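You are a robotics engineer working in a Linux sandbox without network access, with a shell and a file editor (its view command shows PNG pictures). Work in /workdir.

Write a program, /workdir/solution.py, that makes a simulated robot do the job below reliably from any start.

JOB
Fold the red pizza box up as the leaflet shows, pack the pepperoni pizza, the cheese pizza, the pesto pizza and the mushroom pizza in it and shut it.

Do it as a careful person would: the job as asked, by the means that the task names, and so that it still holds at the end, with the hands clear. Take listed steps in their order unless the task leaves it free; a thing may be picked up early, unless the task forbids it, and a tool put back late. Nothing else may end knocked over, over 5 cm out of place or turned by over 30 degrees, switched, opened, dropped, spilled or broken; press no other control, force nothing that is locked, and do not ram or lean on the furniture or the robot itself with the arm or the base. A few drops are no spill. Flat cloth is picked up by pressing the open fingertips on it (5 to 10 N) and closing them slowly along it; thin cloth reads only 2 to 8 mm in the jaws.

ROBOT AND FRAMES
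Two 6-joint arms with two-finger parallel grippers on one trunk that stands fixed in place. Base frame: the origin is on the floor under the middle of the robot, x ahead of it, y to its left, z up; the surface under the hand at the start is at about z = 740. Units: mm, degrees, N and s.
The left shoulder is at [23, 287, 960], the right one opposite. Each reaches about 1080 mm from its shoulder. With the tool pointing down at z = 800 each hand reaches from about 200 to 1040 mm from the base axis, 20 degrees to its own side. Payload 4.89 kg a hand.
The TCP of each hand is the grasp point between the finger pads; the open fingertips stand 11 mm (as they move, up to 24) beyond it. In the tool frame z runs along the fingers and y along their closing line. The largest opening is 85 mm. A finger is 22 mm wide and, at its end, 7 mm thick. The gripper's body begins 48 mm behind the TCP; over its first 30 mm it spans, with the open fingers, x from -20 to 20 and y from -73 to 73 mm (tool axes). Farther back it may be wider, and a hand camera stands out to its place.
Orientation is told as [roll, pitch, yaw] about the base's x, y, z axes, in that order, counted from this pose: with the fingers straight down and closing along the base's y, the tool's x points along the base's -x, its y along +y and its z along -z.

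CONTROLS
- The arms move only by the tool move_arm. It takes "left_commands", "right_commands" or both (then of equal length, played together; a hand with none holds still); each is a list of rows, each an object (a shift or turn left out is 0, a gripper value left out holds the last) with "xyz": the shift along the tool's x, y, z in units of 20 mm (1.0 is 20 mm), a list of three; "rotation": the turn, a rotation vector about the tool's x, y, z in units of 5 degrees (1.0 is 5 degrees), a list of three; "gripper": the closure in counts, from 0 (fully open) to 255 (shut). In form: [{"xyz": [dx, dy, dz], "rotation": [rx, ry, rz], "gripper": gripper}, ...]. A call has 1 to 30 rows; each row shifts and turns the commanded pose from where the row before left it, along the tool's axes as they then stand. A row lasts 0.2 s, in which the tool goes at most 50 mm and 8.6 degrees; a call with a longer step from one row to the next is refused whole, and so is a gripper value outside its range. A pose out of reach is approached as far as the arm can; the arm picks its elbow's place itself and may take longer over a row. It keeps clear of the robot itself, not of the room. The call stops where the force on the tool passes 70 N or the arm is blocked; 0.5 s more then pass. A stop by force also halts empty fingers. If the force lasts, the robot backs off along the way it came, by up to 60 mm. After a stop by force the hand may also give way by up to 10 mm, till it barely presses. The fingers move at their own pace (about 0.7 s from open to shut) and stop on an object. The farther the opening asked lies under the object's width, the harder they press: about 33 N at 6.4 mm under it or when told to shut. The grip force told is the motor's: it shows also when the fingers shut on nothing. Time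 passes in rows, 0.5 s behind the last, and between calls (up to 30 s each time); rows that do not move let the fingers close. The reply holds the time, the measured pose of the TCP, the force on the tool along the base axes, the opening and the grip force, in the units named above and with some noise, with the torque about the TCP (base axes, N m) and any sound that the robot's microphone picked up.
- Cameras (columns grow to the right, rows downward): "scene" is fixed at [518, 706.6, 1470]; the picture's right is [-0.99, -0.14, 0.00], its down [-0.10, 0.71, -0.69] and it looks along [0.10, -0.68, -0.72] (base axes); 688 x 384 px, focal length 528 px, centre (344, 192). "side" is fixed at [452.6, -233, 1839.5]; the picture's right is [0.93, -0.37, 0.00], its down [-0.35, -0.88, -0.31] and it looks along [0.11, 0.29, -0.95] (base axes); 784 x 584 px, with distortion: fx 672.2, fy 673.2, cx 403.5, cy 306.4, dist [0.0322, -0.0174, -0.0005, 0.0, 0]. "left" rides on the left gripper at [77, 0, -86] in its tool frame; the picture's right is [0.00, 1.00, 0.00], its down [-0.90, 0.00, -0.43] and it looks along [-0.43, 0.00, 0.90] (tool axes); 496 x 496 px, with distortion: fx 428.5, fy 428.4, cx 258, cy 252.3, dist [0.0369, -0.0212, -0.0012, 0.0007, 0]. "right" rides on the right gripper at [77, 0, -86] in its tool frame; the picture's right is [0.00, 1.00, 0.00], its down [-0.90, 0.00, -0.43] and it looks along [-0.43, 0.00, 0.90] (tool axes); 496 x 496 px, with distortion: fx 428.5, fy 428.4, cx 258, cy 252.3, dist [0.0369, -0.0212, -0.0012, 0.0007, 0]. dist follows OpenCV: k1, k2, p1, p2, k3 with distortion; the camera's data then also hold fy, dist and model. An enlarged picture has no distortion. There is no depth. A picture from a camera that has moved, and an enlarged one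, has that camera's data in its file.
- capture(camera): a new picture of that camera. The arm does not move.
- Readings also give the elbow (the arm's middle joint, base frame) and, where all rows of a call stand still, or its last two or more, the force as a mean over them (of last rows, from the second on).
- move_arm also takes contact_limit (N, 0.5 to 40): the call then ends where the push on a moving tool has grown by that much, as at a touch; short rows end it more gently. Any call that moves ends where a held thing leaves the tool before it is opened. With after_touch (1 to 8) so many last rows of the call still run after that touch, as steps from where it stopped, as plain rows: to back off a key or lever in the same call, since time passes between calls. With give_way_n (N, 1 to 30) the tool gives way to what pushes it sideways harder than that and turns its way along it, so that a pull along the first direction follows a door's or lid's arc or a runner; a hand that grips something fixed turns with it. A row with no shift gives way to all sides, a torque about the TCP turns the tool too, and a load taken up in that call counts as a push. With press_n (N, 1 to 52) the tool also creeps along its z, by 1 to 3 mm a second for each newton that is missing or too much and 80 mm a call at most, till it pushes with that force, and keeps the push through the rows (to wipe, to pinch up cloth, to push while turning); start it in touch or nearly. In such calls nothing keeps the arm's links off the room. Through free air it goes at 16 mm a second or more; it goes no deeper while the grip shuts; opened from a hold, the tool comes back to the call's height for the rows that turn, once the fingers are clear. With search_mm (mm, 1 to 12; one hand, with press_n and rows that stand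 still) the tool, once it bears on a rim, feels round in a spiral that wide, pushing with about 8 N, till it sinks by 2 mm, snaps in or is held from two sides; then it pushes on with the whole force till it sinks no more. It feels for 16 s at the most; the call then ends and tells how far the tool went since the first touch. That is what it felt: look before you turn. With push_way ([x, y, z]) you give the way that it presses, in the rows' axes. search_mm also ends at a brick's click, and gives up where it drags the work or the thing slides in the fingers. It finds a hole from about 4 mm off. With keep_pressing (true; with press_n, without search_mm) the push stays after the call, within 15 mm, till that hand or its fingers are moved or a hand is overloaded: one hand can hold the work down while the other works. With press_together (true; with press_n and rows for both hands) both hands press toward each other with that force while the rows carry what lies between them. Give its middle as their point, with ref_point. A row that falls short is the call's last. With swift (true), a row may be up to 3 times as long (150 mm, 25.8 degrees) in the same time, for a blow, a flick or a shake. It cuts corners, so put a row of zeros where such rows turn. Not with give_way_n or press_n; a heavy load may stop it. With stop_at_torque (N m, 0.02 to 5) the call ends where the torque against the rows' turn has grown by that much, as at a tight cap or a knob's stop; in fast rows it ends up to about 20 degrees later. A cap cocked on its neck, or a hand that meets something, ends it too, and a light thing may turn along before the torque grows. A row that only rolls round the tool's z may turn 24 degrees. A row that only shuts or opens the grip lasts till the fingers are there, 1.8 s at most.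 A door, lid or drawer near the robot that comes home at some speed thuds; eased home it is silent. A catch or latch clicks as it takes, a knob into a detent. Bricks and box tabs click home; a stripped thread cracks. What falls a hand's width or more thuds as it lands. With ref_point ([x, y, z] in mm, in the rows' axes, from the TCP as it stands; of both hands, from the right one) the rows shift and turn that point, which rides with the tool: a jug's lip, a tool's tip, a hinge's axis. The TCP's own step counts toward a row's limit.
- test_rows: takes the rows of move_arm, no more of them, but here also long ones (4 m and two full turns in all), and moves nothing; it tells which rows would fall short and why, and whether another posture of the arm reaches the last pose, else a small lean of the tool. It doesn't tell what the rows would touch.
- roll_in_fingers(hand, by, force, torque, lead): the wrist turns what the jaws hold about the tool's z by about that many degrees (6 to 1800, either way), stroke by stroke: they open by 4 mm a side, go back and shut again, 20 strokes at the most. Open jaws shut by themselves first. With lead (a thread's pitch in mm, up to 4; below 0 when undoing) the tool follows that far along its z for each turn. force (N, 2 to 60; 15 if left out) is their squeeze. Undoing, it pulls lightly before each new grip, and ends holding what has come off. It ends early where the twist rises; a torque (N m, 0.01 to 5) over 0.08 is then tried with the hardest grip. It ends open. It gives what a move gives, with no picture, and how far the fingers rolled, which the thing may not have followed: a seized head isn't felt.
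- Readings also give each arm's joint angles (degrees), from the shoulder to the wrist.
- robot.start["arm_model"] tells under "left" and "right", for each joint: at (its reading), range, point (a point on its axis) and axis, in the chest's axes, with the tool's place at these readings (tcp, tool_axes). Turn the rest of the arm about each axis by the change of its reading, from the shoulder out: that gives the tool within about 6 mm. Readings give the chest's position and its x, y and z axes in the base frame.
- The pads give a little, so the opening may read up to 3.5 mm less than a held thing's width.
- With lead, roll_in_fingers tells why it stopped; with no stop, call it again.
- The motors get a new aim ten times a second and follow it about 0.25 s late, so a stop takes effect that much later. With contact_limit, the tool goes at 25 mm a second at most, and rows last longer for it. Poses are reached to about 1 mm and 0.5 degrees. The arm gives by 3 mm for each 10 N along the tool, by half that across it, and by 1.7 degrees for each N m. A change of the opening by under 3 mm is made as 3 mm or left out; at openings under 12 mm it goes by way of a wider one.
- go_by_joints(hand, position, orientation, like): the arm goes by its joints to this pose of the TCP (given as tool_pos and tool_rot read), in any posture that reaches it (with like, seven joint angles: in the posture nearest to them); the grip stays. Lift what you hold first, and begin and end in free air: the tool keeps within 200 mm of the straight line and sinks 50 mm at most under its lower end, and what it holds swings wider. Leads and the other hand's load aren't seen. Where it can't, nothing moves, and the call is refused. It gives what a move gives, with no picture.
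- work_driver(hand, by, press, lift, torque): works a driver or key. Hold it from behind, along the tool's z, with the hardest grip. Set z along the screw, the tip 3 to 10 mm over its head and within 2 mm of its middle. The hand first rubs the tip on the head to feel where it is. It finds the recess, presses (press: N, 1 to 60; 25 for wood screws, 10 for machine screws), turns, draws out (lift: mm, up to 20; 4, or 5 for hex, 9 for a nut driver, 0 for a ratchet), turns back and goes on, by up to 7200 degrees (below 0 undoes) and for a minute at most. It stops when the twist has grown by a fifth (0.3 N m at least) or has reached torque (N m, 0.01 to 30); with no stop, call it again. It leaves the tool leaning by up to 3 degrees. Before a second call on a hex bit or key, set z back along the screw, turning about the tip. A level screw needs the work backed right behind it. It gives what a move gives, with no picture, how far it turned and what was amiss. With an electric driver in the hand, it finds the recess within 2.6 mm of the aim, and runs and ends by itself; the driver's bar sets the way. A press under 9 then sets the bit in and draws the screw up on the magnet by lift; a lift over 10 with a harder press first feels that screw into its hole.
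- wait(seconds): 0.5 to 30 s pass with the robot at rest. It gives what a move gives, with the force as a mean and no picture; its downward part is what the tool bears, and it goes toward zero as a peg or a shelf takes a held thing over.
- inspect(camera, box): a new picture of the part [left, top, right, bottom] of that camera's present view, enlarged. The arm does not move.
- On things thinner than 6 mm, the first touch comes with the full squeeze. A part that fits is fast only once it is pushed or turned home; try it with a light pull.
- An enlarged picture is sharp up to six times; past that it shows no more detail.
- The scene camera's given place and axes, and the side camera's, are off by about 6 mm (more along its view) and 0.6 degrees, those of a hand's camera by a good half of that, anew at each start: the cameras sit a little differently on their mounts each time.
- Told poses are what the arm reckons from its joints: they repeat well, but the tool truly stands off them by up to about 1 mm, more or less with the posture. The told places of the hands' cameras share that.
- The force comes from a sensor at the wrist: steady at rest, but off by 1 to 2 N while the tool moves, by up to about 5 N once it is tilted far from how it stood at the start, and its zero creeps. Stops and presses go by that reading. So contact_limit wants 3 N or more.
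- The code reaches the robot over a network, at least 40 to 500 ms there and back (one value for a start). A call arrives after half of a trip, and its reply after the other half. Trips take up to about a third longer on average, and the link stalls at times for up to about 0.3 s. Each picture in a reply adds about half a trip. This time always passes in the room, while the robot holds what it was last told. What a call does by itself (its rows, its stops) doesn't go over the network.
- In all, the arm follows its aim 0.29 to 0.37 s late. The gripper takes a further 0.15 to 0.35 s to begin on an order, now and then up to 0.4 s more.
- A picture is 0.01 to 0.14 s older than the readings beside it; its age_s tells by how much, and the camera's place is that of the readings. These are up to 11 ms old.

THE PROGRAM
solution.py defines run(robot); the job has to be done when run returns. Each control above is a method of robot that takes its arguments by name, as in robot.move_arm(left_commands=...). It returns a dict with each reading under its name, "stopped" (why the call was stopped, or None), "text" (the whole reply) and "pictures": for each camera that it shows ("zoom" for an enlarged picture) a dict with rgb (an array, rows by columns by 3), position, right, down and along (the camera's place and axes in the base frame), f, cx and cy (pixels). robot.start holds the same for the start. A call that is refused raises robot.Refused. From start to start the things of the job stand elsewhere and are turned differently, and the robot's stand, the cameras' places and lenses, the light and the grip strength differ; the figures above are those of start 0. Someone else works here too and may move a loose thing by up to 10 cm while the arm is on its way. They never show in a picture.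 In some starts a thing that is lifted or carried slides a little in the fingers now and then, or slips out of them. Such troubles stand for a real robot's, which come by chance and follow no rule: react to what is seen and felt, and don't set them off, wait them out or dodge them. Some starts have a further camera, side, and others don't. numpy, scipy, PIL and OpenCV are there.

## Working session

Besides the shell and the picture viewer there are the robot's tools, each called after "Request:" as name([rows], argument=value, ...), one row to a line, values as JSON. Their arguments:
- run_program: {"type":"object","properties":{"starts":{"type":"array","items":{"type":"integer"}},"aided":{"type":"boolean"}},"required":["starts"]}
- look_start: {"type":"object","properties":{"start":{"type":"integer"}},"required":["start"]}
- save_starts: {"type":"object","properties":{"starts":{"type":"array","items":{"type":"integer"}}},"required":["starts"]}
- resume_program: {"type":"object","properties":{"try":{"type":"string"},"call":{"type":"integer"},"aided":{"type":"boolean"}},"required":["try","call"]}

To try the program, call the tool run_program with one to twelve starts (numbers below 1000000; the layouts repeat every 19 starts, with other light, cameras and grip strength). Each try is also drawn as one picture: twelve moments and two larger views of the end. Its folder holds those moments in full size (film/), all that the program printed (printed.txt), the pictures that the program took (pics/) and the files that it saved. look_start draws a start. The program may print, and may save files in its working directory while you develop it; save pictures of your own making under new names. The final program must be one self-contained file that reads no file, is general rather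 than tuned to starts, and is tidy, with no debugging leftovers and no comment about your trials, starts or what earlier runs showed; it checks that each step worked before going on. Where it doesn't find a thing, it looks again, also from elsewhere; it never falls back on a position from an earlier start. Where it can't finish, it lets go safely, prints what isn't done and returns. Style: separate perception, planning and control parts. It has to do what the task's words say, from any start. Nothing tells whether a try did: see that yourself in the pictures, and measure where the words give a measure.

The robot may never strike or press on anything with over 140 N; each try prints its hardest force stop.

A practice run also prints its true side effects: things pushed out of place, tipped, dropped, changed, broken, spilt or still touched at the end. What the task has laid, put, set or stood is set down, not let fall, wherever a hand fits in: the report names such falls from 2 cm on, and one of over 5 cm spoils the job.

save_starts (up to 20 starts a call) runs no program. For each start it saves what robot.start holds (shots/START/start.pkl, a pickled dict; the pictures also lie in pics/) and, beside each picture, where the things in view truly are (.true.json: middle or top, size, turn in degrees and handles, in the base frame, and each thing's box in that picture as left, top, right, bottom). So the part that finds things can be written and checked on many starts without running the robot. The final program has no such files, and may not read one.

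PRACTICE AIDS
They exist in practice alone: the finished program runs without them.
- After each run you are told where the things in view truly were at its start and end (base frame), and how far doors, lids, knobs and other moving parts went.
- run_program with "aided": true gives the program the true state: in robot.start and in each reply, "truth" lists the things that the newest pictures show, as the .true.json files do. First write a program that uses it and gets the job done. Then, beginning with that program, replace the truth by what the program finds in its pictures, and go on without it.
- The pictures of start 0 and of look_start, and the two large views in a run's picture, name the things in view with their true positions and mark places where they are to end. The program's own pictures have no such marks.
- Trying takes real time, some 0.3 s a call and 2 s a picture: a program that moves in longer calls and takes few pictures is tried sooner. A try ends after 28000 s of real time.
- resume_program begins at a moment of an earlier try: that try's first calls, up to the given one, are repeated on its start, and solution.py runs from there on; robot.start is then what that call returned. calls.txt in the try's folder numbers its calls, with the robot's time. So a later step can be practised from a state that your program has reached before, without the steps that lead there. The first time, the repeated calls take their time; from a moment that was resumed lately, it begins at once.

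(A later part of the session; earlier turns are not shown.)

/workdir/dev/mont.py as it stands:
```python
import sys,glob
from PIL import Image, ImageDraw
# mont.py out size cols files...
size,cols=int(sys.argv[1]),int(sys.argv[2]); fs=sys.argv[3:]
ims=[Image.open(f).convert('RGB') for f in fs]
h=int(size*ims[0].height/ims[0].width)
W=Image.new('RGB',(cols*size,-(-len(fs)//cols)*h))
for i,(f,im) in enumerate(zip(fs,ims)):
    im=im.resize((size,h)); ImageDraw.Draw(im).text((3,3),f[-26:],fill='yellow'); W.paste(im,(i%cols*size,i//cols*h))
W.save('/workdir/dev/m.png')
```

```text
truly, parts that move: red pizza box back wall turns from 90 (shut) to 0 (open) degrees: -0 at the start, -0 to 90.6 on the way, 87 at the end; red pizza box right back ear turns from 90 (shut) to 0 (open) degrees: 0 at the start, -25.4 to 151.7 on the way, 89.3 at the end; red pizza box right side turns from 90 (shut) to 0 (open) degrees: 0 at the start, 0 to 145 on the way, 89.3 at the end; red pizza box lid turns from 90 (shut) to 0 (open) degrees: 0 at the start, -3.6 to 94.1 on the way, 94.1 at the end; red pizza box right lid wing turns from 90 (shut) to 0 (open) degrees: 0 at the start, 0 to 150.8 on the way, 89.5 at the end; red pizza box left back ear turns from 90 (shut) to 0 (open) degrees: 0 at the start, -30.7 to 153.7 on the way, 89.3 at the end; red pizza box left side turns from 90 (shut) to 0 (open) degrees: 0 at the start, 0 to 147.1 on the way, 89.3 at the end; red pizza box front wall turns from 90 (shut) to 0 (open) degrees: -0 at the start, -0 to 90.7 on the way, 89.3 at the end
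The box is folded, packed and shut.

start 258: the program ran to its end; ended at 444 s after 145 calls; force stops 0; side effects: none; picture: runs/084_start258/film.png
truly, at the start (base frame, mm): red pizza box middle [436.0, 72.0, 741.0], turned -39.0 degrees; pepperoni pizza middle [543.0, -338.0, 753.0], turned 34.0 degrees; red pizza box inside top [437.0, 74.0, 743.0], turned -39.0 degrees; cheese pizza middle [616.0, -288.0, 753.0], turned 74.0 degrees; pesto pizza middle [494.0, -265.0, 753.0], turned 114.0 degrees; mushroom pizza middle [567.0, -216.0, 753.0], turned 154.0 degrees; red pizza box right back ear middle [582.0, 91.0, 741.0], turned to 0.0 degrees (shut 90.0, open 0.0); red pizza box right lid wing middle [641.0, 179.0, 741.0], turned to 0.0 degrees (shut 90.0, open 0.0); red pizza box back wall middle [503.0, 156.0, 741.0], turned to -0.0 degrees (shut 90.0, open 0.0); pizza project tray middle [555.0, -277.0, 748.0], turned 34.0 degrees; red pizza box right side middle [515.0, 8.0, 741.0], turned to 0.0 degrees (shut 90.0, open 0.0); red pizza box lid middle [567.0, 235.0, 741.0], turned to 0.0 degrees (shut 90.0, open 0.0); red pizza box lid flap middle [629.0, 311.0, 741.0], turned to 0.0 degrees (shut 90.0, open 0.0); pizza box leaflet middle [892.0, -17.0, 873.0], turned -106.0 degrees; red pizza box left back ear middle [424.0, 219.0, 741.0], turned to 0.0 degrees (shut 90.0, open 0.0); red pizza box left lid wing middle [497.0, 296.0, 741.0], turned to 0.0 degrees (shut 90.0, open 0.0)
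truly, at the end (base frame, mm): red pizza box middle [591.0, 71.0, 741.0], turned 0.0 degrees; pepperoni pizza middle [543.0, -338.0, 753.0], turned 34.0 degrees; red pizza box inside top [591.0, 73.0, 743.0], turned 0.0 degrees; cheese pizza middle [616.0, -288.0, 753.0], turned 74.0 degrees; pesto pizza middle [494.0, -265.0, 753.0], turned 114.0 degrees; mushroom pizza middle [567.0, -216.0, 753.0], turned 154.0 degrees; red pizza box right front ear middle [650.0, -12.0, 766.0], turned to 89.2 degrees (shut 90.0, open 0.0); red pizza box left front ear middle [533.0, -13.0, 765.0], turned to 87.7 degrees (shut 90.0, open 0.0); red pizza box right side middle [676.0, 71.0, 762.0], turned to 80.7 degrees (shut 90.0, open 0.0); red pizza box front wall middle [591.0, -36.0, 742.0], turned to 0.1 degrees (shut 90.0, open 0.0); red pizza box wall top middle [591.0, -60.0, 742.0], turned to -0.0 degrees (shut 90.0, open 0.0); red pizza box inner wall middle [591.0, -83.0, 742.0], turned to -0.0 degrees (shut 90.0, open 0.0); red pizza box left side middle [507.0, 71.0, 762.0], turned to 83.8 degrees (shut 90.0, open 0.0); red pizza box right back ear middle [653.0, 154.0, 765.0], turned to 90.8 degrees (shut 90.0, open 0.0); pizza box leaflet middle [892.0, -17.0, 873.0], turned -106.0 degrees; red pizza box left back ear middle [531.0, 155.0, 764.0], turned to 89.4 degrees (shut 90.0, open 0.0)
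truly, parts that move: red pizza box right back ear turns from 90 (shut) to 0 (open) degrees: 0 at the start, -19.3 to 153 on the way, 90.8 at the end; red pizza box right lid wing turns from 90 (shut) to 0 (open) degrees: 0 at the start, 0 to 0 on the way, -0 at the end; red pizza box back wall turns from 90 (shut) to 0 (open) degrees: -0 at the start, -0 to 0.2 on the way, 0.2 at the end; red pizza box right side turns from 90 (shut) to 0 (open) degrees: 0 at the start, 0 to 142.8 on the way, 80.7 at the end; red pizza box lid turns from 90 (shut) to 0 (open) degrees: 0 at the start, -0.2 to 0 on the way, -0.2 at the end; red pizza box lid flap turns from 90 (shut) to 0 (open) degrees: 0 at the start, 0 to 0 on the way, 0 at the end; red pizza box left back ear turns from 90 (shut) to 0 (open) degrees: 0 at the start, -42.9 to 150.7 on the way, 89.4 at the end; red pizza box left lid wing turns from 90 (shut) to 0 (open) degrees: 0 at the start, 0 to 0 on the way, -0 at the end
Not done: folding the front ears, rolling the front wall, locking the front wall, raising the back wall, folding the lid's wings, folding the lid's flap, packing the pizzas, shutting the lid; an ear does not stay in.

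start 259: the program ran to its end; ended at 1252 s after 458 calls; force stops 0; side effects: none; picture: runs/084_start259/film.png
truly, at the start (base frame, mm): red pizza box middle [542.0, 34.0, 741.0], turned -84.0 degrees; pepperoni pizza middle [675.0, -300.0, 753.0], turned -165.0 degrees; red pizza box inside top [544.0, 34.0, 743.0], turned -84.0 degrees; cheese pizza middle [590.0, -323.0, 753.0], turned -125.0 degrees; pesto pizza middle [697.0, -385.0, 753.0], turned -85.0 degrees; mushroom pizza middle [612.0, -408.0, 753.0], turned -45.0 degrees; red pizza box left side middle [532.0, 135.0, 741.0], turned to 0.0 degrees (shut 90.0, open 0.0); red pizza box back wall middle [649.0, 45.0, 741.0], turned to -0.0 degrees (shut 90.0, open 0.0); red pizza box left back ear middle [638.0, 146.0, 741.0], turned to 0.0 degrees (shut 90.0, open 0.0); red pizza box front wall middle [436.0, 22.0, 741.0], turned to -0.0 degrees (shut 90.0, open 0.0); red pizza box right side middle [553.0, -68.0, 741.0], turned to 0.0 degrees (shut 90.0, open 0.0); red pizza box left front ear middle [424.0, 124.0, 741.0], turned to -0.0 degrees (shut 90.0, open 0.0); red pizza box wall top middle [412.0, 20.0, 741.0], turned to -0.0 degrees (shut 90.0, open 0.0); red pizza box right back ear middle [659.0, -57.0, 741.0], turned to 0.0 degrees (shut 90.0, open 0.0); red pizza box inner wall middle [389.0, 18.0, 741.0], turned to -0.0 degrees (shut 90.0, open 0.0); red pizza box right front ear middle [445.0, -79.0, 741.0], turned to -0.0 degrees (shut 90.0, open 0.0)
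truly, at the end (base frame, mm): red pizza box middle [592.0, 41.0, 741.0], turned -2.0 degrees; pepperoni pizza middle [623.0, 73.0, 751.0], turned -165.0 degrees; red pizza box inside top [592.0, 43.0, 743.0], turned -2.0 degrees; cheese pizza middle [561.0, 75.0, 751.0], turned -129.0 degrees; pesto pizza middle [621.0, 8.0, 751.0], turned -115.0 degrees; mushroom pizza middle [559.0, 12.0, 751.0], turned -45.0 degrees; red pizza box left lid wing middle [518.0, 48.0, 766.0], turned to 100.4 degrees (shut 90.0, open 0.0); red pizza box left side middle [510.0, 44.0, 762.0], turned to 89.2 degrees (shut 90.0, open 0.0); red pizza box lid middle [592.0, 48.0, 781.0], turned to 93.9 degrees (shut 90.0, open 0.0); red pizza box left back ear middle [537.0, 127.0, 762.0], turned to 89.3 degrees (shut 90.0, open 0.0); red pizza box left front ear middle [533.0, -40.0, 762.0], turned to 89.5 degrees (shut 90.0, open 0.0); red pizza box wall top middle [589.0, -43.0, 783.0], turned to 90.7 degrees (shut 90.0, open 0.0); red pizza box lid flap middle [589.0, -34.0, 764.0], turned to 85.5 degrees (shut 90.0, open 0.0); red pizza box inner wall middle [589.0, -39.0, 762.0], turned to 88.3 degrees (shut 90.0, open 0.0); red pizza box front wall middle [589.0, -46.0, 762.0], turned to 89.3 degrees (shut 90.0, open 0.0); red pizza box back wall middle [596.0, 129.0, 762.0], turned to 87.0 degrees (shut 90.0, open 0.0)
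truly, parts that move: red pizza box left side turns from 90 (shut) to 0 (open) degrees: 0 at the start, 0 to 146.5 on the way, 89.2 at the end; red pizza box back wall turns from 90 (shut) to 0 (open) degrees: -0 at the start, -0 to 90.6 on the way, 87 at the end; red pizza box left back ear turns from 90 (shut) to 0 (open) degrees: 0 at the start, -27.9 to 158.3 on the way, 89.3 at the end; red pizza box front wall turns from 90 (shut) to 0 (open) degrees: -0 at the start, -0.1 to 90.7 on the way, 89.3 at the end; red pizza box right side turns from 90 (shut) to 0 (open) degrees: 0 at the start, 0 to 144.8 on the way, 89.2 at the end; red pizza box left front ear turns from 90 (shut) to 0 (open) degrees: -0 at the start, -27.9 to 150.9 on the way, 89.5 at the end; red pizza box wall top turns from 90 (shut) to 0 (open) degrees: -0 at the start, -0 to 98 on the way, 90.7 at the end; red pizza box right back ear turns from 90 (shut) to 0 (open) degrees: 0 at the start, -24.7 to 149.7 on the way, 89.3 at the end
The box is folded, packed and shut.

start 262: the program ran to its end; ended at 1010 s after 383 calls; force stops 0; side effects: none; picture: runs/084_start262/film.png
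truly, at the start (base frame, mm): red pizza box middle [541.0, -13.0, 741.0], turned 40.0 degrees; pepperoni pizza middle [592.0, -323.0, 753.0], turned 155.0 degrees; red pizza box inside top [540.0, -12.0, 743.0], turned 40.0 degrees; cheese pizza middle [512.0, -285.0, 753.0], turned -165.0 degrees; pesto pizza middle [554.0, -402.0, 753.0], turned -125.0 degrees; mushroom pizza middle [475.0, -365.0, 753.0], turned -85.0 degrees; pizza project tray middle [533.0, -344.0, 748.0], turned 155.0 degrees; red pizza box front wall middle [610.0, -95.0, 741.0], turned to -0.0 degrees (shut 90.0, open 0.0); red pizza box wall top middle [626.0, -113.0, 741.0], turned to -0.0 degrees (shut 90.0, open 0.0); red pizza box left side middle [463.0, -79.0, 741.0], turned to 0.0 degrees (shut 90.0, open 0.0); red pizza box right side middle [619.0, 53.0, 741.0], turned to 0.0 degrees (shut 90.0, open 0.0); red pizza box inner wall middle [641.0, -131.0, 741.0], turned to 0.0 degrees (shut 90.0, open 0.0); red pizza box left front ear middle [533.0, -162.0, 741.0], turned to -0.0 degrees (shut 90.0, open 0.0); red pizza box right front ear middle [689.0, -30.0, 741.0], turned to -0.0 degrees (shut 90.0, open 0.0); red pizza box back wall middle [472.0, 69.0, 741.0], turned to -0.0 degrees (shut 90.0, open 0.0); red pizza box left back ear middle [394.0, 3.0, 741.0], turned to 0.0 degrees (shut 90.0, open 0.0)
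truly, at the end (base frame, mm): red pizza box middle [590.0, 38.0, 741.0], turned -2.0 degrees; pepperoni pizza middle [621.0, 71.0, 751.0], turned -165.0 degrees; red pizza box inside top [590.0, 40.0, 743.0], turned -2.0 degrees; cheese pizza middle [559.0, 72.0, 751.0], turned -155.0 degrees; pesto pizza middle [619.0, 7.0, 751.0], turned -125.0 degrees; mushroom pizza middle [556.0, 9.0, 751.0], turned -74.0 degrees; red pizza box left lid wing middle [513.0, 45.0, 765.0], turned to 88.2 degrees (shut 90.0, open 0.0); red pizza box left side middle [508.0, 41.0, 762.0], turned to 89.3 degrees (shut 90.0, open 0.0); red pizza box lid middle [590.0, 45.0, 781.0], turned to 94.3 degrees (shut 90.0, open 0.0); red pizza box left back ear middle [534.0, 123.0, 762.0], turned to 89.4 degrees (shut 90.0, open 0.0); red pizza box left front ear middle [532.0, -44.0, 762.0], turned to 89.5 degrees (shut 90.0, open 0.0); red pizza box wall top middle [588.0, -45.0, 782.0], turned to 91.1 degrees (shut 90.0, open 0.0); red pizza box lid flap middle [588.0, -37.0, 763.0], turned to 85.2 degrees (shut 90.0, open 0.0); red pizza box inner wall middle [588.0, -41.0, 762.0], turned to 87.9 degrees (shut 90.0, open 0.0); red pizza box back wall middle [592.0, 126.0, 762.0], turned to 87.0 degrees (shut 90.0, open 0.0); red pizza box front wall middle [587.0, -49.0, 762.0], turned to 89.3 degrees (shut 90.0, open 0.0)
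truly, parts that move: red pizza box front wall turns from 90 (shut) to 0 (open) degrees: -0 at the start, -0 to 90.7 on the way, 89.3 at the end; red pizza box wall top turns from 90 (shut) to 0 (open) degrees: -0 at the start, -0 to 97.9 on the way, 91.1 at the end; red pizza box left side turns from 90 (shut) to 0 (open) degrees: 0 at the start, 0 to 146.9 on the way, 89.3 at the end; red pizza box right side turns from 90 (shut) to 0 (open) degrees: 0 at the start, 0 to 143.4 on the way, 89.3 at the end; red pizza box inner wall turns from 90 (shut) to 0 (open) degrees: 0 at the start, 0 to 108.6 on the way, 87.9 at the end; red pizza box left front ear turns from 90 (shut) to 0 (open) degrees: -0 at the start, -30 to 153.2 on the way, 89.5 at the end; red pizza box right front ear turns from 90 (shut) to 0 (open) degrees: -0 at the start, -20.8 to 149.1 on the way, 89.5 at the end; red pizza box back wall turns from 90 (shut) to 0 (open) degrees: -0 at the start, -0 to 90.7 on the way, 87 at the end
The box is folded, packed and shut.

start 265: the program ran to its end; ended at 1002 s after 378 calls; force stops 0; side effects: none; picture: runs/084_start265/film.png
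truly, at the start (base frame, mm): red pizza box middle [593.0, -28.0, 741.0], turned -29.0 degrees; pepperoni pizza middle [722.0, -379.0, 753.0], turned 104.0 degrees; red pizza box inside top [593.0, -27.0, 743.0], turned -29.0 degrees; cheese pizza middle [701.0, -294.0, 753.0], turned 144.0 degrees; pesto pizza middle [636.0, -400.0, 753.0], turned -176.0 degrees; mushroom pizza middle [615.0, -315.0, 753.0], turned -136.0 degrees; red pizza box left side middle [504.0, 22.0, 741.0], turned to 0.0 degrees (shut 90.0, open 0.0); red pizza box left back ear middle [556.0, 115.0, 741.0], turned to 0.0 degrees (shut 90.0, open 0.0); red pizza box back wall middle [645.0, 65.0, 741.0], turned to -0.0 degrees (shut 90.0, open 0.0); red pizza box left front ear middle [450.0, -73.0, 741.0], turned to -0.0 degrees (shut 90.0, open 0.0); red pizza box front wall middle [540.0, -122.0, 741.0], turned to -0.0 degrees (shut 90.0, open 0.0); red pizza box right side middle [682.0, -78.0, 741.0], turned to 0.0 degrees (shut 90.0, open 0.0); red pizza box wall top middle [528.0, -142.0, 741.0], turned to -0.0 degrees (shut 90.0, open 0.0); red pizza box right back ear middle [734.0, 15.0, 741.0], turned to 0.0 degrees (shut 90.0, open 0.0); red pizza box inner wall middle [517.0, -163.0, 741.0], turned to 0.0 degrees (shut 90.0, open 0.0); red pizza box left lid wing middle [616.0, 202.0, 741.0], turned to 0.0 degrees (shut 90.0, open 0.0)
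truly, at the end (base frame, mm): red pizza box middle [594.0, 38.0, 741.0], turned -3.0 degrees; pepperoni pizza middle [627.0, 68.0, 751.0], turned 144.0 degrees; red pizza box inside top [595.0, 39.0, 743.0], turned -3.0 degrees; cheese pizza middle [564.0, 73.0, 751.0], turned -177.0 degrees; pesto pizza middle [623.0, 5.0, 751.0], turned -127.0 degrees; mushroom pizza middle [562.0, 9.0, 751.0], turned -96.0 degrees; red pizza box left lid wing middle [519.0, 46.0, 765.0], turned to 93.0 degrees (shut 90.0, open 0.0); red pizza box left side middle [513.0, 42.0, 762.0], turned to 89.2 degrees (shut 90.0, open 0.0); red pizza box lid middle [595.0, 45.0, 781.0], turned to 94.0 degrees (shut 90.0, open 0.0); red pizza box left back ear middle [541.0, 124.0, 762.0], turned to 89.3 degrees (shut 90.0, open 0.0); red pizza box left front ear middle [534.0, -43.0, 762.0], turned to 89.5 degrees (shut 90.0, open 0.0); red pizza box wall top middle [590.0, -46.0, 783.0], turned to 90.5 degrees (shut 90.0, open 0.0); red pizza box lid flap middle [590.0, -38.0, 764.0], turned to 85.4 degrees (shut 90.0, open 0.0); red pizza box inner wall middle [590.0, -42.0, 762.0], turned to 88.5 degrees (shut 90.0, open 0.0); red pizza box back wall middle [599.0, 125.0, 762.0], turned to 87.0 degrees (shut 90.0, open 0.0); red pizza box front wall middle [590.0, -49.0, 762.0], turned to 89.3 degrees (shut 90.0, open 0.0)
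truly, parts that move: red pizza box left side turns from 90 (shut) to 0 (open) degrees: 0 at the start, 0 to 147.8 on the way, 89.2 at the end; red pizza box left back ear turns from 90 (shut) to 0 (open) degrees: 0 at the start, -33.8 to 158 on the way, 89.3 at the end; red pizza box back wall turns from 90 (shut) to 0 (open) degrees: -0 at the start, -0 to 90.7 on the way, 87 at the end; red pizza box left front ear turns from 90 (shut) to 0 (open) degrees: -0 at the start, -33.9 to 150.7 on the way, 89.5 at the end; red pizza box front wall turns from 90 (shut) to 0 (open) degrees: -0 at the start, -0 to 90.7 on the way, 89.3 at the end; red pizza box right side turns from 90 (shut) to 0 (open) degrees: 0 at the start, 0 to 143.3 on the way, 89.2 at the end; red pizza box wall top turns from 90 (shut) to 0 (open) degrees: -0 at the start, -0 to 97.9 on the way, 90.5 at the end; red pizza box right back ear turns from 90 (shut) to 0 (open) degrees: 0 at the start, -20.5 to 153.3 on the way, 89.3 at the end
The box is folded, packed and shut.

start 267: the program ran to its end; ended at 1039 s after 398 calls; force stops 0; side effects: none; picture: runs/084_start267/film.png
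truly, at the start (base frame, mm): red pizza box middle [525.0, 74.0, 741.0], turned -31.0 degrees; pepperoni pizza middle [573.0, -289.0, 753.0], turned 37.0 degrees; red pizza box inside top [526.0, 75.0, 743.0], turned -31.0 degrees; cheese pizza middle [643.0, -236.0, 753.0], turned 77.0 degrees; pesto pizza middle [520.0, -219.0, 753.0], turned 117.0 degrees; mushroom pizza middle [590.0, -166.0, 753.0], turned 157.0 degrees; red pizza box right side middle [613.0, 22.0, 741.0], turned to 0.0 degrees (shut 90.0, open 0.0); red pizza box back wall middle [580.0, 166.0, 741.0], turned to -0.0 degrees (shut 90.0, open 0.0); red pizza box front wall middle [471.0, -18.0, 741.0], turned to -0.0 degrees (shut 90.0, open 0.0); red pizza box right back ear middle [667.0, 114.0, 741.0], turned to 0.0 degrees (shut 90.0, open 0.0); red pizza box right front ear middle [558.0, -72.0, 741.0], turned to -0.0 degrees (shut 90.0, open 0.0); red pizza box left side middle [437.0, 126.0, 741.0], turned to 0.0 degrees (shut 90.0, open 0.0); red pizza box wall top middle [458.0, -39.0, 741.0], turned to -0.0 degrees (shut 90.0, open 0.0); red pizza box inner wall middle [447.0, -59.0, 741.0], turned to 0.0 degrees (shut 90.0, open 0.0); red pizza box left back ear middle [492.0, 218.0, 741.0], turned to 0.0 degrees (shut 90.0, open 0.0); red pizza box left front ear middle [382.0, 32.0, 741.0], turned to -0.0 degrees (shut 90.0, open 0.0)
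truly, at the end (base frame, mm): red pizza box middle [587.0, 128.0, 741.0], turned -1.0 degrees; pepperoni pizza middle [619.0, 161.0, 751.0], turned 17.0 degrees; red pizza box inside top [587.0, 130.0, 743.0], turned -1.0 degrees; cheese pizza middle [557.0, 160.0, 751.0], turned 107.0 degrees; pesto pizza middle [619.0, 97.0, 751.0], turned 98.0 degrees; mushroom pizza middle [556.0, 96.0, 751.0], turned 158.0 degrees; red pizza box left lid wing middle [511.0, 134.0, 765.0], turned to 92.5 degrees (shut 90.0, open 0.0); red pizza box left side middle [505.0, 130.0, 762.0], turned to 89.3 degrees (shut 90.0, open 0.0); red pizza box lid middle [587.0, 135.0, 781.0], turned to 94.2 degrees (shut 90.0, open 0.0); red pizza box left back ear middle [530.0, 213.0, 762.0], turned to 89.3 degrees (shut 90.0, open 0.0); red pizza box wall top middle [586.0, 45.0, 783.0], turned to 90.4 degrees (shut 90.0, open 0.0); red pizza box left front ear middle [530.0, 46.0, 762.0], turned to 89.5 degrees (shut 90.0, open 0.0); red pizza box lid flap middle [586.0, 53.0, 763.0], turned to 85.2 degrees (shut 90.0, open 0.0); red pizza box inner wall middle [586.0, 49.0, 762.0], turned to 88.6 degrees (shut 90.0, open 0.0); red pizza box back wall middle [589.0, 216.0, 762.0], turned to 87.0 degrees (shut 90.0, open 0.0); red pizza box front wall middle [586.0, 41.0, 762.0], turned to 89.3 degrees (shut 90.0, open 0.0)
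truly, parts that move: red pizza box right side turns from 90 (shut) to 0 (open) degrees: 0 at the start, 0 to 145.3 on the way, 89.3 at the end; red pizza box back wall turns from 90 (shut) to 0 (open) degrees: -0 at the start, -0 to 90.6 on the way, 87 at the end; red pizza box front wall turns from 90 (shut) to 0 (open) degrees: -0 at the start, -0 to 90.7 on the way, 89.3 at the end; red pizza box right back ear turns from 90 (shut) to 0 (open) degrees: 0 at the start, -25.9 to 150.7 on the way, 89.3 at the end; red pizza box right front ear turns from 90 (shut) to 0 (open) degrees: -0 at the start, -26 to 152.5 on the way, 89.5 at the end; red pizza box left side turns from 90 (shut) to 0 (open) degrees: 0 at the start, 0 to 147.7 on the way, 89.3 at the end; red pizza box wall top turns from 90 (shut) to 0 (open) degrees: -0 at the start, -0 to 98.1 on the way, 90.4 at the end; red pizza box inner wall turns from 90 (shut) to 0 (open) degrees: 0 at the start, -1.5 to 109.2 on the way, 88.6 at the end
The box is folded, packed and shut.

start 269: the program ran to its end; ended at 964 s after 374 calls; force stops 0; side effects: none; picture: runs/084_start269/film.png
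truly, at the start (base frame, mm): red pizza box middle [708.0, 80.0, 741.0], turned -15.0 degrees; pepperoni pizza middle [803.0, -313.0, 753.0], turned 124.0 degrees; red pizza box inside top [709.0, 81.0, 743.0], turned -15.0 degrees; cheese pizza middle [755.0, -239.0, 753.0], turned 164.0 degrees; pesto pizza middle [730.0, -361.0, 753.0], turned -156.0 degrees; mushroom pizza middle [681.0, -288.0, 753.0], turned -116.0 degrees; red pizza box left side middle [609.0, 106.0, 741.0], turned to 0.0 degrees (shut 90.0, open 0.0); red pizza box left front ear middle [582.0, 1.0, 741.0], turned to -0.0 degrees (shut 90.0, open 0.0); red pizza box front wall middle [681.0, -24.0, 741.0], turned to -0.0 degrees (shut 90.0, open 0.0); red pizza box wall top middle [674.0, -47.0, 741.0], turned to -0.0 degrees (shut 90.0, open 0.0); red pizza box inner wall middle [668.0, -70.0, 741.0], turned to 0.0 degrees (shut 90.0, open 0.0); red pizza box right side middle [807.0, 53.0, 741.0], turned to 0.0 degrees (shut 90.0, open 0.0); red pizza box left back ear middle [637.0, 209.0, 741.0], turned to 0.0 degrees (shut 90.0, open 0.0); red pizza box right front ear middle [779.0, -52.0, 741.0], turned to -0.0 degrees (shut 90.0, open 0.0); red pizza box back wall middle [736.0, 183.0, 741.0], turned to -0.0 degrees (shut 90.0, open 0.0); red pizza box right back ear middle [834.0, 156.0, 741.0], turned to 0.0 degrees (shut 90.0, open 0.0)
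truly, at the end (base frame, mm): red pizza box middle [593.0, 38.0, 741.0], turned -3.0 degrees; pepperoni pizza middle [625.0, 70.0, 751.0], turned 104.0 degrees; red pizza box inside top [594.0, 40.0, 743.0], turned -3.0 degrees; cheese pizza middle [564.0, 73.0, 751.0], turned 163.0 degrees; pesto pizza middle [623.0, 6.0, 751.0], turned -127.0 degrees; mushroom pizza middle [561.0, 9.0, 751.0], turned -116.0 degrees; red pizza box left lid wing middle [517.0, 46.0, 765.0], turned to 91.9 degrees (shut 90.0, open 0.0); red pizza box left side middle [512.0, 42.0, 762.0], turned to 89.3 degrees (shut 90.0, open 0.0); red pizza box lid middle [594.0, 45.0, 781.0], turned to 94.2 degrees (shut 90.0, open 0.0); red pizza box left back ear middle [539.0, 124.0, 762.0], turned to 89.3 degrees (shut 90.0, open 0.0); red pizza box left front ear middle [534.0, -43.0, 762.0], turned to 89.5 degrees (shut 90.0, open 0.0); red pizza box wall top middle [590.0, -45.0, 783.0], turned to 90.7 degrees (shut 90.0, open 0.0); red pizza box lid flap middle [590.0, -37.0, 763.0], turned to 85.2 degrees (shut 90.0, open 0.0); red pizza box inner wall middle [590.0, -42.0, 762.0], turned to 88.3 degrees (shut 90.0, open 0.0); red pizza box back wall middle [598.0, 126.0, 762.0], turned to 87.0 degrees (shut 90.0, open 0.0); red pizza box front wall middle [589.0, -49.0, 762.0], turned to 89.3 degrees (shut 90.0, open 0.0)
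truly, parts that move: red pizza box left side turns from 90 (shut) to 0 (open) degrees: 0 at the start, 0 to 146.3 on the way, 89.3 at the end; red pizza box left front ear turns from 90 (shut) to 0 (open) degrees: -0 at the start, -27.9 to 152.4 on the way, 89.5 at the end; red pizza box front wall turns from 90 (shut) to 0 (open) degrees: -0 at the start, -0 to 90.7 on the way, 89.3 at the end; red pizza box wall top turns from 90 (shut) to 0 (open) degrees: -0 at the start, -0 to 98 on the way, 90.7 at the end; red pizza box inner wall turns from 90 (shut) to 0 (open) degrees: 0 at the start, 0 to 108.9 on the way, 88.3 at the end; red pizza box right side turns from 90 (shut) to 0 (open) degrees: 0 at the start, 0 to 145.5 on the way, 89.3 at the end; red pizza box left back ear turns from 90 (shut) to 0 (open) degrees: 0 at the start, -27.9 to 160.2 on the way, 89.3 at the end; red pizza box right front ear turns from 90 (shut) to 0 (open) degrees: -0 at the start, -26.8 to 149.7 on the way, 89.5 at the end
The box is folded, packed and shut.

start 270: the program ran to its end; ended at 1181 s after 403 calls; force stops 0; side effects: none; picture: runs/084_start270/film.png
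truly, at the start (base frame, mm): red pizza box middle [659.0, 80.0, 741.0], turned -84.0 degrees; pepperoni pizza middle [767.0, -308.0, 753.0], turned 42.0 degrees; red pizza box inside top [661.0, 80.0, 743.0], turned -84.0 degrees; cheese pizza middle [833.0, -250.0, 753.0], turned 82.0 degrees; pesto pizza middle [709.0, -243.0, 753.0], turned 122.0 degrees; mushroom pizza middle [774.0, -184.0, 753.0], turned 162.0 degrees; red pizza box front wall middle [552.0, 69.0, 741.0], turned to -0.0 degrees (shut 90.0, open 0.0); red pizza box wall top middle [529.0, 67.0, 741.0], turned to 0.0 degrees (shut 90.0, open 0.0); red pizza box inner wall middle [505.0, 64.0, 741.0], turned to 0.0 degrees (shut 90.0, open 0.0); red pizza box left front ear middle [541.0, 170.0, 741.0], turned to -0.0 degrees (shut 90.0, open 0.0); red pizza box left side middle [649.0, 181.0, 741.0], turned to 0.0 degrees (shut 90.0, open 0.0); red pizza box right front ear middle [561.0, -33.0, 741.0], turned to -0.0 degrees (shut 90.0, open 0.0); red pizza box right side middle [669.0, -22.0, 741.0], turned to 0.0 degrees (shut 90.0, open 0.0); red pizza box back wall middle [766.0, 90.0, 741.0], turned to -0.0 degrees (shut 90.0, open 0.0); red pizza box left back ear middle [755.0, 191.0, 741.0], turned to 0.0 degrees (shut 90.0, open 0.0); red pizza box right back ear middle [775.0, -11.0, 741.0], turned to 0.0 degrees (shut 90.0, open 0.0)
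truly, at the end (base frame, mm): red pizza box middle [587.0, 47.0, 741.0], turned -5.0 degrees; pepperoni pizza middle [620.0, 75.0, 751.0], turned 71.0 degrees; red pizza box inside top [587.0, 49.0, 743.0], turned -5.0 degrees; cheese pizza middle [558.0, 81.0, 751.0], turned 121.0 degrees; pesto pizza middle [615.0, 13.0, 751.0], turned 107.0 degrees; mushroom pizza middle [553.0, 19.0, 751.0], turned 161.0 degrees; red pizza box left lid wing middle [511.0, 59.0, 765.0], turned to 93.2 degrees (shut 90.0, open 0.0); red pizza box left side middle [505.0, 54.0, 762.0], turned to 89.3 degrees (shut 90.0, open 0.0); red pizza box lid middle [587.0, 54.0, 781.0], turned to 94.2 degrees (shut 90.0, open 0.0); red pizza box left back ear middle [536.0, 135.0, 762.0], turned to 89.3 degrees (shut 90.0, open 0.0); red pizza box wall top middle [579.0, -36.0, 783.0], turned to 90.4 degrees (shut 90.0, open 0.0); red pizza box left front ear middle [523.0, -31.0, 762.0], turned to 89.5 degrees (shut 90.0, open 0.0); red pizza box lid flap middle [580.0, -28.0, 763.0], turned to 85.2 degrees (shut 90.0, open 0.0); red pizza box inner wall middle [580.0, -33.0, 762.0], turned to 88.6 degrees (shut 90.0, open 0.0); red pizza box back wall middle [595.0, 134.0, 762.0], turned to 87.0 degrees (shut 90.0, open 0.0); red pizza box front wall middle [579.0, -40.0, 762.0], turned to 89.3 degrees (shut 90.0, open 0.0)
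truly, parts that move: red pizza box front wall turns from 90 (shut) to 0 (open) degrees: -0 at the start, -0 to 90.7 on the way, 89.3 at the end; red pizza box wall top turns from 90 (shut) to 0 (open) degrees: 0 at the start, 0 to 97.9 on the way, 90.4 at the end; red pizza box inner wall turns from 90 (shut) to 0 (open) degrees: 0 at the start, -1.5 to 109 on the way, 88.6 at the end; red pizza box left front ear turns from 90 (shut) to 0 (open) degrees: -0 at the start, -33.8 to 149.2 on the way, 89.5 at the end; red pizza box left side turns from 90 (shut) to 0 (open) degrees: 0 at the start, -0.1 to 147.8 on the way, 89.3 at the end; red pizza box right front ear turns from 90 (shut) to 0 (open) degrees: -0 at the start, -21.9 to 150.7 on the way, 89.5 at the end; red pizza box right side turns from 90 (shut) to 0 (open) degrees: 0 at the start, 0 to 143.7 on the way, 89.3 at the end; red pizza box back wall turns from 90 (shut) to 0 (open) degrees: -0 at the start, -0.1 to 90.6 on the way, 87 at the end
The box is folded, packed and shut.

start 271: the program ran to its end; ended at 1067 s after 388 calls; force stops 0; side effects: none; picture: runs/084_start271/film.png
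truly, at the start (base frame, mm): red pizza box middle [417.0, 113.0, 741.0], turned -33.0 degrees; pepperoni pizza middle [382.0, -188.0, 753.0], turned -86.0 degrees; red pizza box inside top [418.0, 114.0, 743.0], turned -33.0 degrees; cheese pizza middle [388.0, -276.0, 753.0], turned -46.0 degrees; pesto pizza middle [470.0, -183.0, 753.0], turned -6.0 degrees; mushroom pizza middle [476.0, -271.0, 753.0], turned 34.0 degrees; pizza box leaflet middle [858.0, 82.0, 873.0], turned -94.0 degrees; red pizza box right back ear middle [560.0, 146.0, 741.0], turned to 0.0 degrees (shut 90.0, open 0.0); red pizza box right lid wing middle [610.0, 239.0, 741.0], turned to 0.0 degrees (shut 90.0, open 0.0); pizza project tray middle [429.0, -229.0, 748.0], turned -86.0 degrees; red pizza box right side middle [502.0, 57.0, 741.0], turned to 0.0 degrees (shut 90.0, open 0.0); red pizza box lid middle [531.0, 288.0, 741.0], turned to 0.0 degrees (shut 90.0, open 0.0); red pizza box back wall middle [476.0, 202.0, 741.0], turned to -0.0 degrees (shut 90.0, open 0.0); red pizza box lid flap middle [585.0, 369.0, 741.0], turned to 0.0 degrees (shut 90.0, open 0.0); red pizza box right front ear middle [443.0, -34.0, 741.0], turned to -0.0 degrees (shut 90.0, open 0.0); red pizza box left lid wing middle [455.0, 341.0, 741.0], turned to 0.0 degrees (shut 90.0, open 0.0)
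truly, at the end (base frame, mm): red pizza box middle [580.0, 92.0, 741.0], turned -1.0 degrees; pepperoni pizza middle [611.0, 125.0, 751.0], turned -87.0 degrees; red pizza box inside top [580.0, 94.0, 743.0], turned -1.0 degrees; cheese pizza middle [548.0, 126.0, 751.0], turned -47.0 degrees; pesto pizza middle [610.0, 61.0, 751.0], turned 14.0 degrees; mushroom pizza middle [547.0, 62.0, 751.0], turned 34.0 degrees; red pizza box left lid wing middle [502.0, 99.0, 765.0], turned to 87.3 degrees (shut 90.0, open 0.0); red pizza box left side middle [498.0, 94.0, 762.0], turned to 89.3 degrees (shut 90.0, open 0.0); red pizza box lid middle [580.0, 99.0, 780.0], turned to 94.4 degrees (shut 90.0, open 0.0); red pizza box left back ear middle [524.0, 177.0, 762.0], turned to 89.3 degrees (shut 90.0, open 0.0); red pizza box left front ear middle [522.0, 10.0, 762.0], turned to 89.5 degrees (shut 90.0, open 0.0); red pizza box wall top middle [578.0, 9.0, 782.0], turned to 90.9 degrees (shut 90.0, open 0.0); red pizza box lid flap middle [578.0, 17.0, 762.0], turned to 85.0 degrees (shut 90.0, open 0.0); red pizza box inner wall middle [578.0, 12.0, 762.0], turned to 88.1 degrees (shut 90.0, open 0.0); red pizza box front wall middle [578.0, 5.0, 762.0], turned to 89.3 degrees (shut 90.0, open 0.0); red pizza box back wall middle [582.0, 180.0, 762.0], turned to 87.0 degrees (shut 90.0, open 0.0)
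truly, parts that move: red pizza box right back ear turns from 90 (shut) to 0 (open) degrees: 0 at the start, -26.4 to 148.9 on the way, 89.3 at the end; red pizza box right lid wing turns from 90 (shut) to 0 (open) degrees: 0 at the start, 0 to 155.9 on the way, 92.3 at the end; red pizza box right side turns from 90 (shut) to 0 (open) degrees: 0 at the start, 0 to 145.4 on the way, 89.3 at the end; red pizza box lid turns from 90 (shut) to 0 (open) degrees: 0 at the start, -3.4 to 94.4 on the way, 94.4 at the end; red pizza box back wall turns from 90 (shut) to 0 (open) degrees: -0 at the start, -0 to 90.6 on the way, 87 at the end; red pizza box lid flap turns from 90 (shut) to 0 (open) degrees: 0 at the start, -1.5 to 101.8 on the way, 85 at the end; red pizza box right front ear turns from 90 (shut) to 0 (open) degrees: -0 at the start, -26.5 to 149 on the way, 89.5 at the end; red pizza box left lid wing turns from 90 (shut) to 0 (open) degrees: 0 at the start, -0.2 to 154.8 on the way, 87.3 at the end
The box is folded, packed and shut.

start 273: the program ran to its end; ended at 1042 s after 392 calls; force stops 0; side effects: none; picture: runs/084_start273/film.png
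truly, at the start (base frame, mm): red pizza box middle [419.0, 130.0, 741.0], turned -28.0 degrees; pepperoni pizza middle [498.0, -228.0, 753.0], turned -2.0 degrees; red pizza box inside top [420.0, 131.0, 743.0], turned -28.0 degrees; cheese pizza middle [585.0, -231.0, 753.0], turned 38.0 degrees; pesto pizza middle [501.0, -140.0, 753.0], turned 78.0 degrees; mushroom pizza middle [588.0, -143.0, 753.0], turned 118.0 degrees; red pizza box right back ear middle [559.0, 175.0, 741.0], turned to 0.0 degrees (shut 90.0, open 0.0); red pizza box right side middle [509.0, 81.0, 741.0], turned to 0.0 degrees (shut 90.0, open 0.0); pizza project tray middle [543.0, -185.0, 748.0], turned -2.0 degrees; red pizza box right lid wing middle [601.0, 273.0, 741.0], turned to 0.0 degrees (shut 90.0, open 0.0); red pizza box back wall middle [470.0, 224.0, 741.0], turned to -0.0 degrees (shut 90.0, open 0.0); red pizza box right front ear middle [458.0, -15.0, 741.0], turned to -0.0 degrees (shut 90.0, open 0.0); pizza box leaflet middle [884.0, 7.0, 873.0], turned -82.0 degrees; red pizza box lid middle [518.0, 314.0, 741.0], turned to 0.0 degrees (shut 90.0, open 0.0); red pizza box front wall middle [369.0, 35.0, 741.0], turned to -0.0 degrees (shut 90.0, open 0.0); red pizza box wall top middle [357.0, 14.0, 741.0], turned to -0.0 degrees (shut 90.0, open 0.0)
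truly, at the end (base frame, mm): red pizza box middle [591.0, 126.0, 741.0], turned -1.0 degrees; pepperoni pizza middle [622.0, 159.0, 751.0], turned 17.0 degrees; red pizza box inside top [591.0, 128.0, 743.0], turned -1.0 degrees; cheese pizza middle [560.0, 161.0, 751.0], turned 68.0 degrees; pesto pizza middle [620.0, 96.0, 751.0], turned 105.0 degrees; mushroom pizza middle [557.0, 97.0, 751.0], turned 125.0 degrees; red pizza box left lid wing middle [514.0, 133.0, 765.0], turned to 89.9 degrees (shut 90.0, open 0.0); red pizza box left side middle [509.0, 128.0, 762.0], turned to 89.3 degrees (shut 90.0, open 0.0); red pizza box lid middle [591.0, 133.0, 781.0], turned to 94.3 degrees (shut 90.0, open 0.0); red pizza box left back ear middle [534.0, 211.0, 762.0], turned to 89.3 degrees (shut 90.0, open 0.0); red pizza box left front ear middle [533.0, 44.0, 762.0], turned to 89.5 degrees (shut 90.0, open 0.0); red pizza box wall top middle [589.0, 43.0, 782.0], turned to 91.3 degrees (shut 90.0, open 0.0); red pizza box lid flap middle [589.0, 51.0, 762.0], turned to 85.1 degrees (shut 90.0, open 0.0); red pizza box back wall middle [593.0, 214.0, 762.0], turned to 87.0 degrees (shut 90.0, open 0.0); red pizza box inner wall middle [589.0, 46.0, 762.0], turned to 87.8 degrees (shut 90.0, open 0.0); red pizza box front wall middle [589.0, 39.0, 762.0], turned to 89.3 degrees (shut 90.0, open 0.0)
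truly, parts that move: red pizza box right back ear turns from 90 (shut) to 0 (open) degrees: 0 at the start, -28 to 147 on the way, 89.3 at the end; red pizza box right side turns from 90 (shut) to 0 (open) degrees: 0 at the start, 0 to 146.5 on the way, 89.3 at the end; red pizza box right lid wing turns from 90 (shut) to 0 (open) degrees: 0 at the start, 0 to 156.4 on the way, 92.6 at the end; red pizza box back wall turns from 90 (shut) to 0 (open) degrees: -0 at the start, -0 to 90.7 on the way, 87 at the end; red pizza box right front ear turns from 90 (shut) to 0 (open) degrees: -0 at the start, -28 to 150.8 on the way, 89.5 at the end; red pizza box lid turns from 90 (shut) to 0 (open) degrees: 0 at the start, -2.8 to 94.3 on the way, 94.3 at the end; red pizza box front wall turns from 90 (shut) to 0 (open) degrees: -0 at the start, -0 to 90.6 on the way, 89.3 at the end; red pizza box wall top turns from 90 (shut) to 0 (open) degrees: -0 at the start, -0 to 97.8 on the way, 91.3 at the end
The box is folded, packed and shut.
```

```bash
cd /workdir; cmp solution.py dev/solution_084.py && echo final; ls runs/084_start258/pics/*.png | tail -9; python3 dev/mont.py 400 3 $(ls runs/084_start258/pics/*.png | tail -6); tail -32 runs/084_start258/calls.txt | awk '{printf "%s:%s ",$1,substr($4,1,1)}'
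```

```text
final
runs/084_start258/pics/094_left.png
runs/084_start258/pics/108_left.png
runs/084_start258/pics/121_left.png
runs/084_start258/pics/137_left.png
runs/084_start258/pics/142_left.png
runs/084_start258/pics/151_right.png
runs/084_start258/pics/163_right.png
runs/084_start258/pics/170_right.png
runs/084_start258/pics/177_right.png
114:m 115:m 116:m 117:m 118:c 119:m 120:m 121:w 122:m 123:m 124:m 125:w 126:m 127:m 128:c 129:m 130:m 131:w 132:m 133:m 134:c 135:m 136:m 137:w 138:m 139:m 140:c 141:m 142:m 143:m 144:m 145:m 
```

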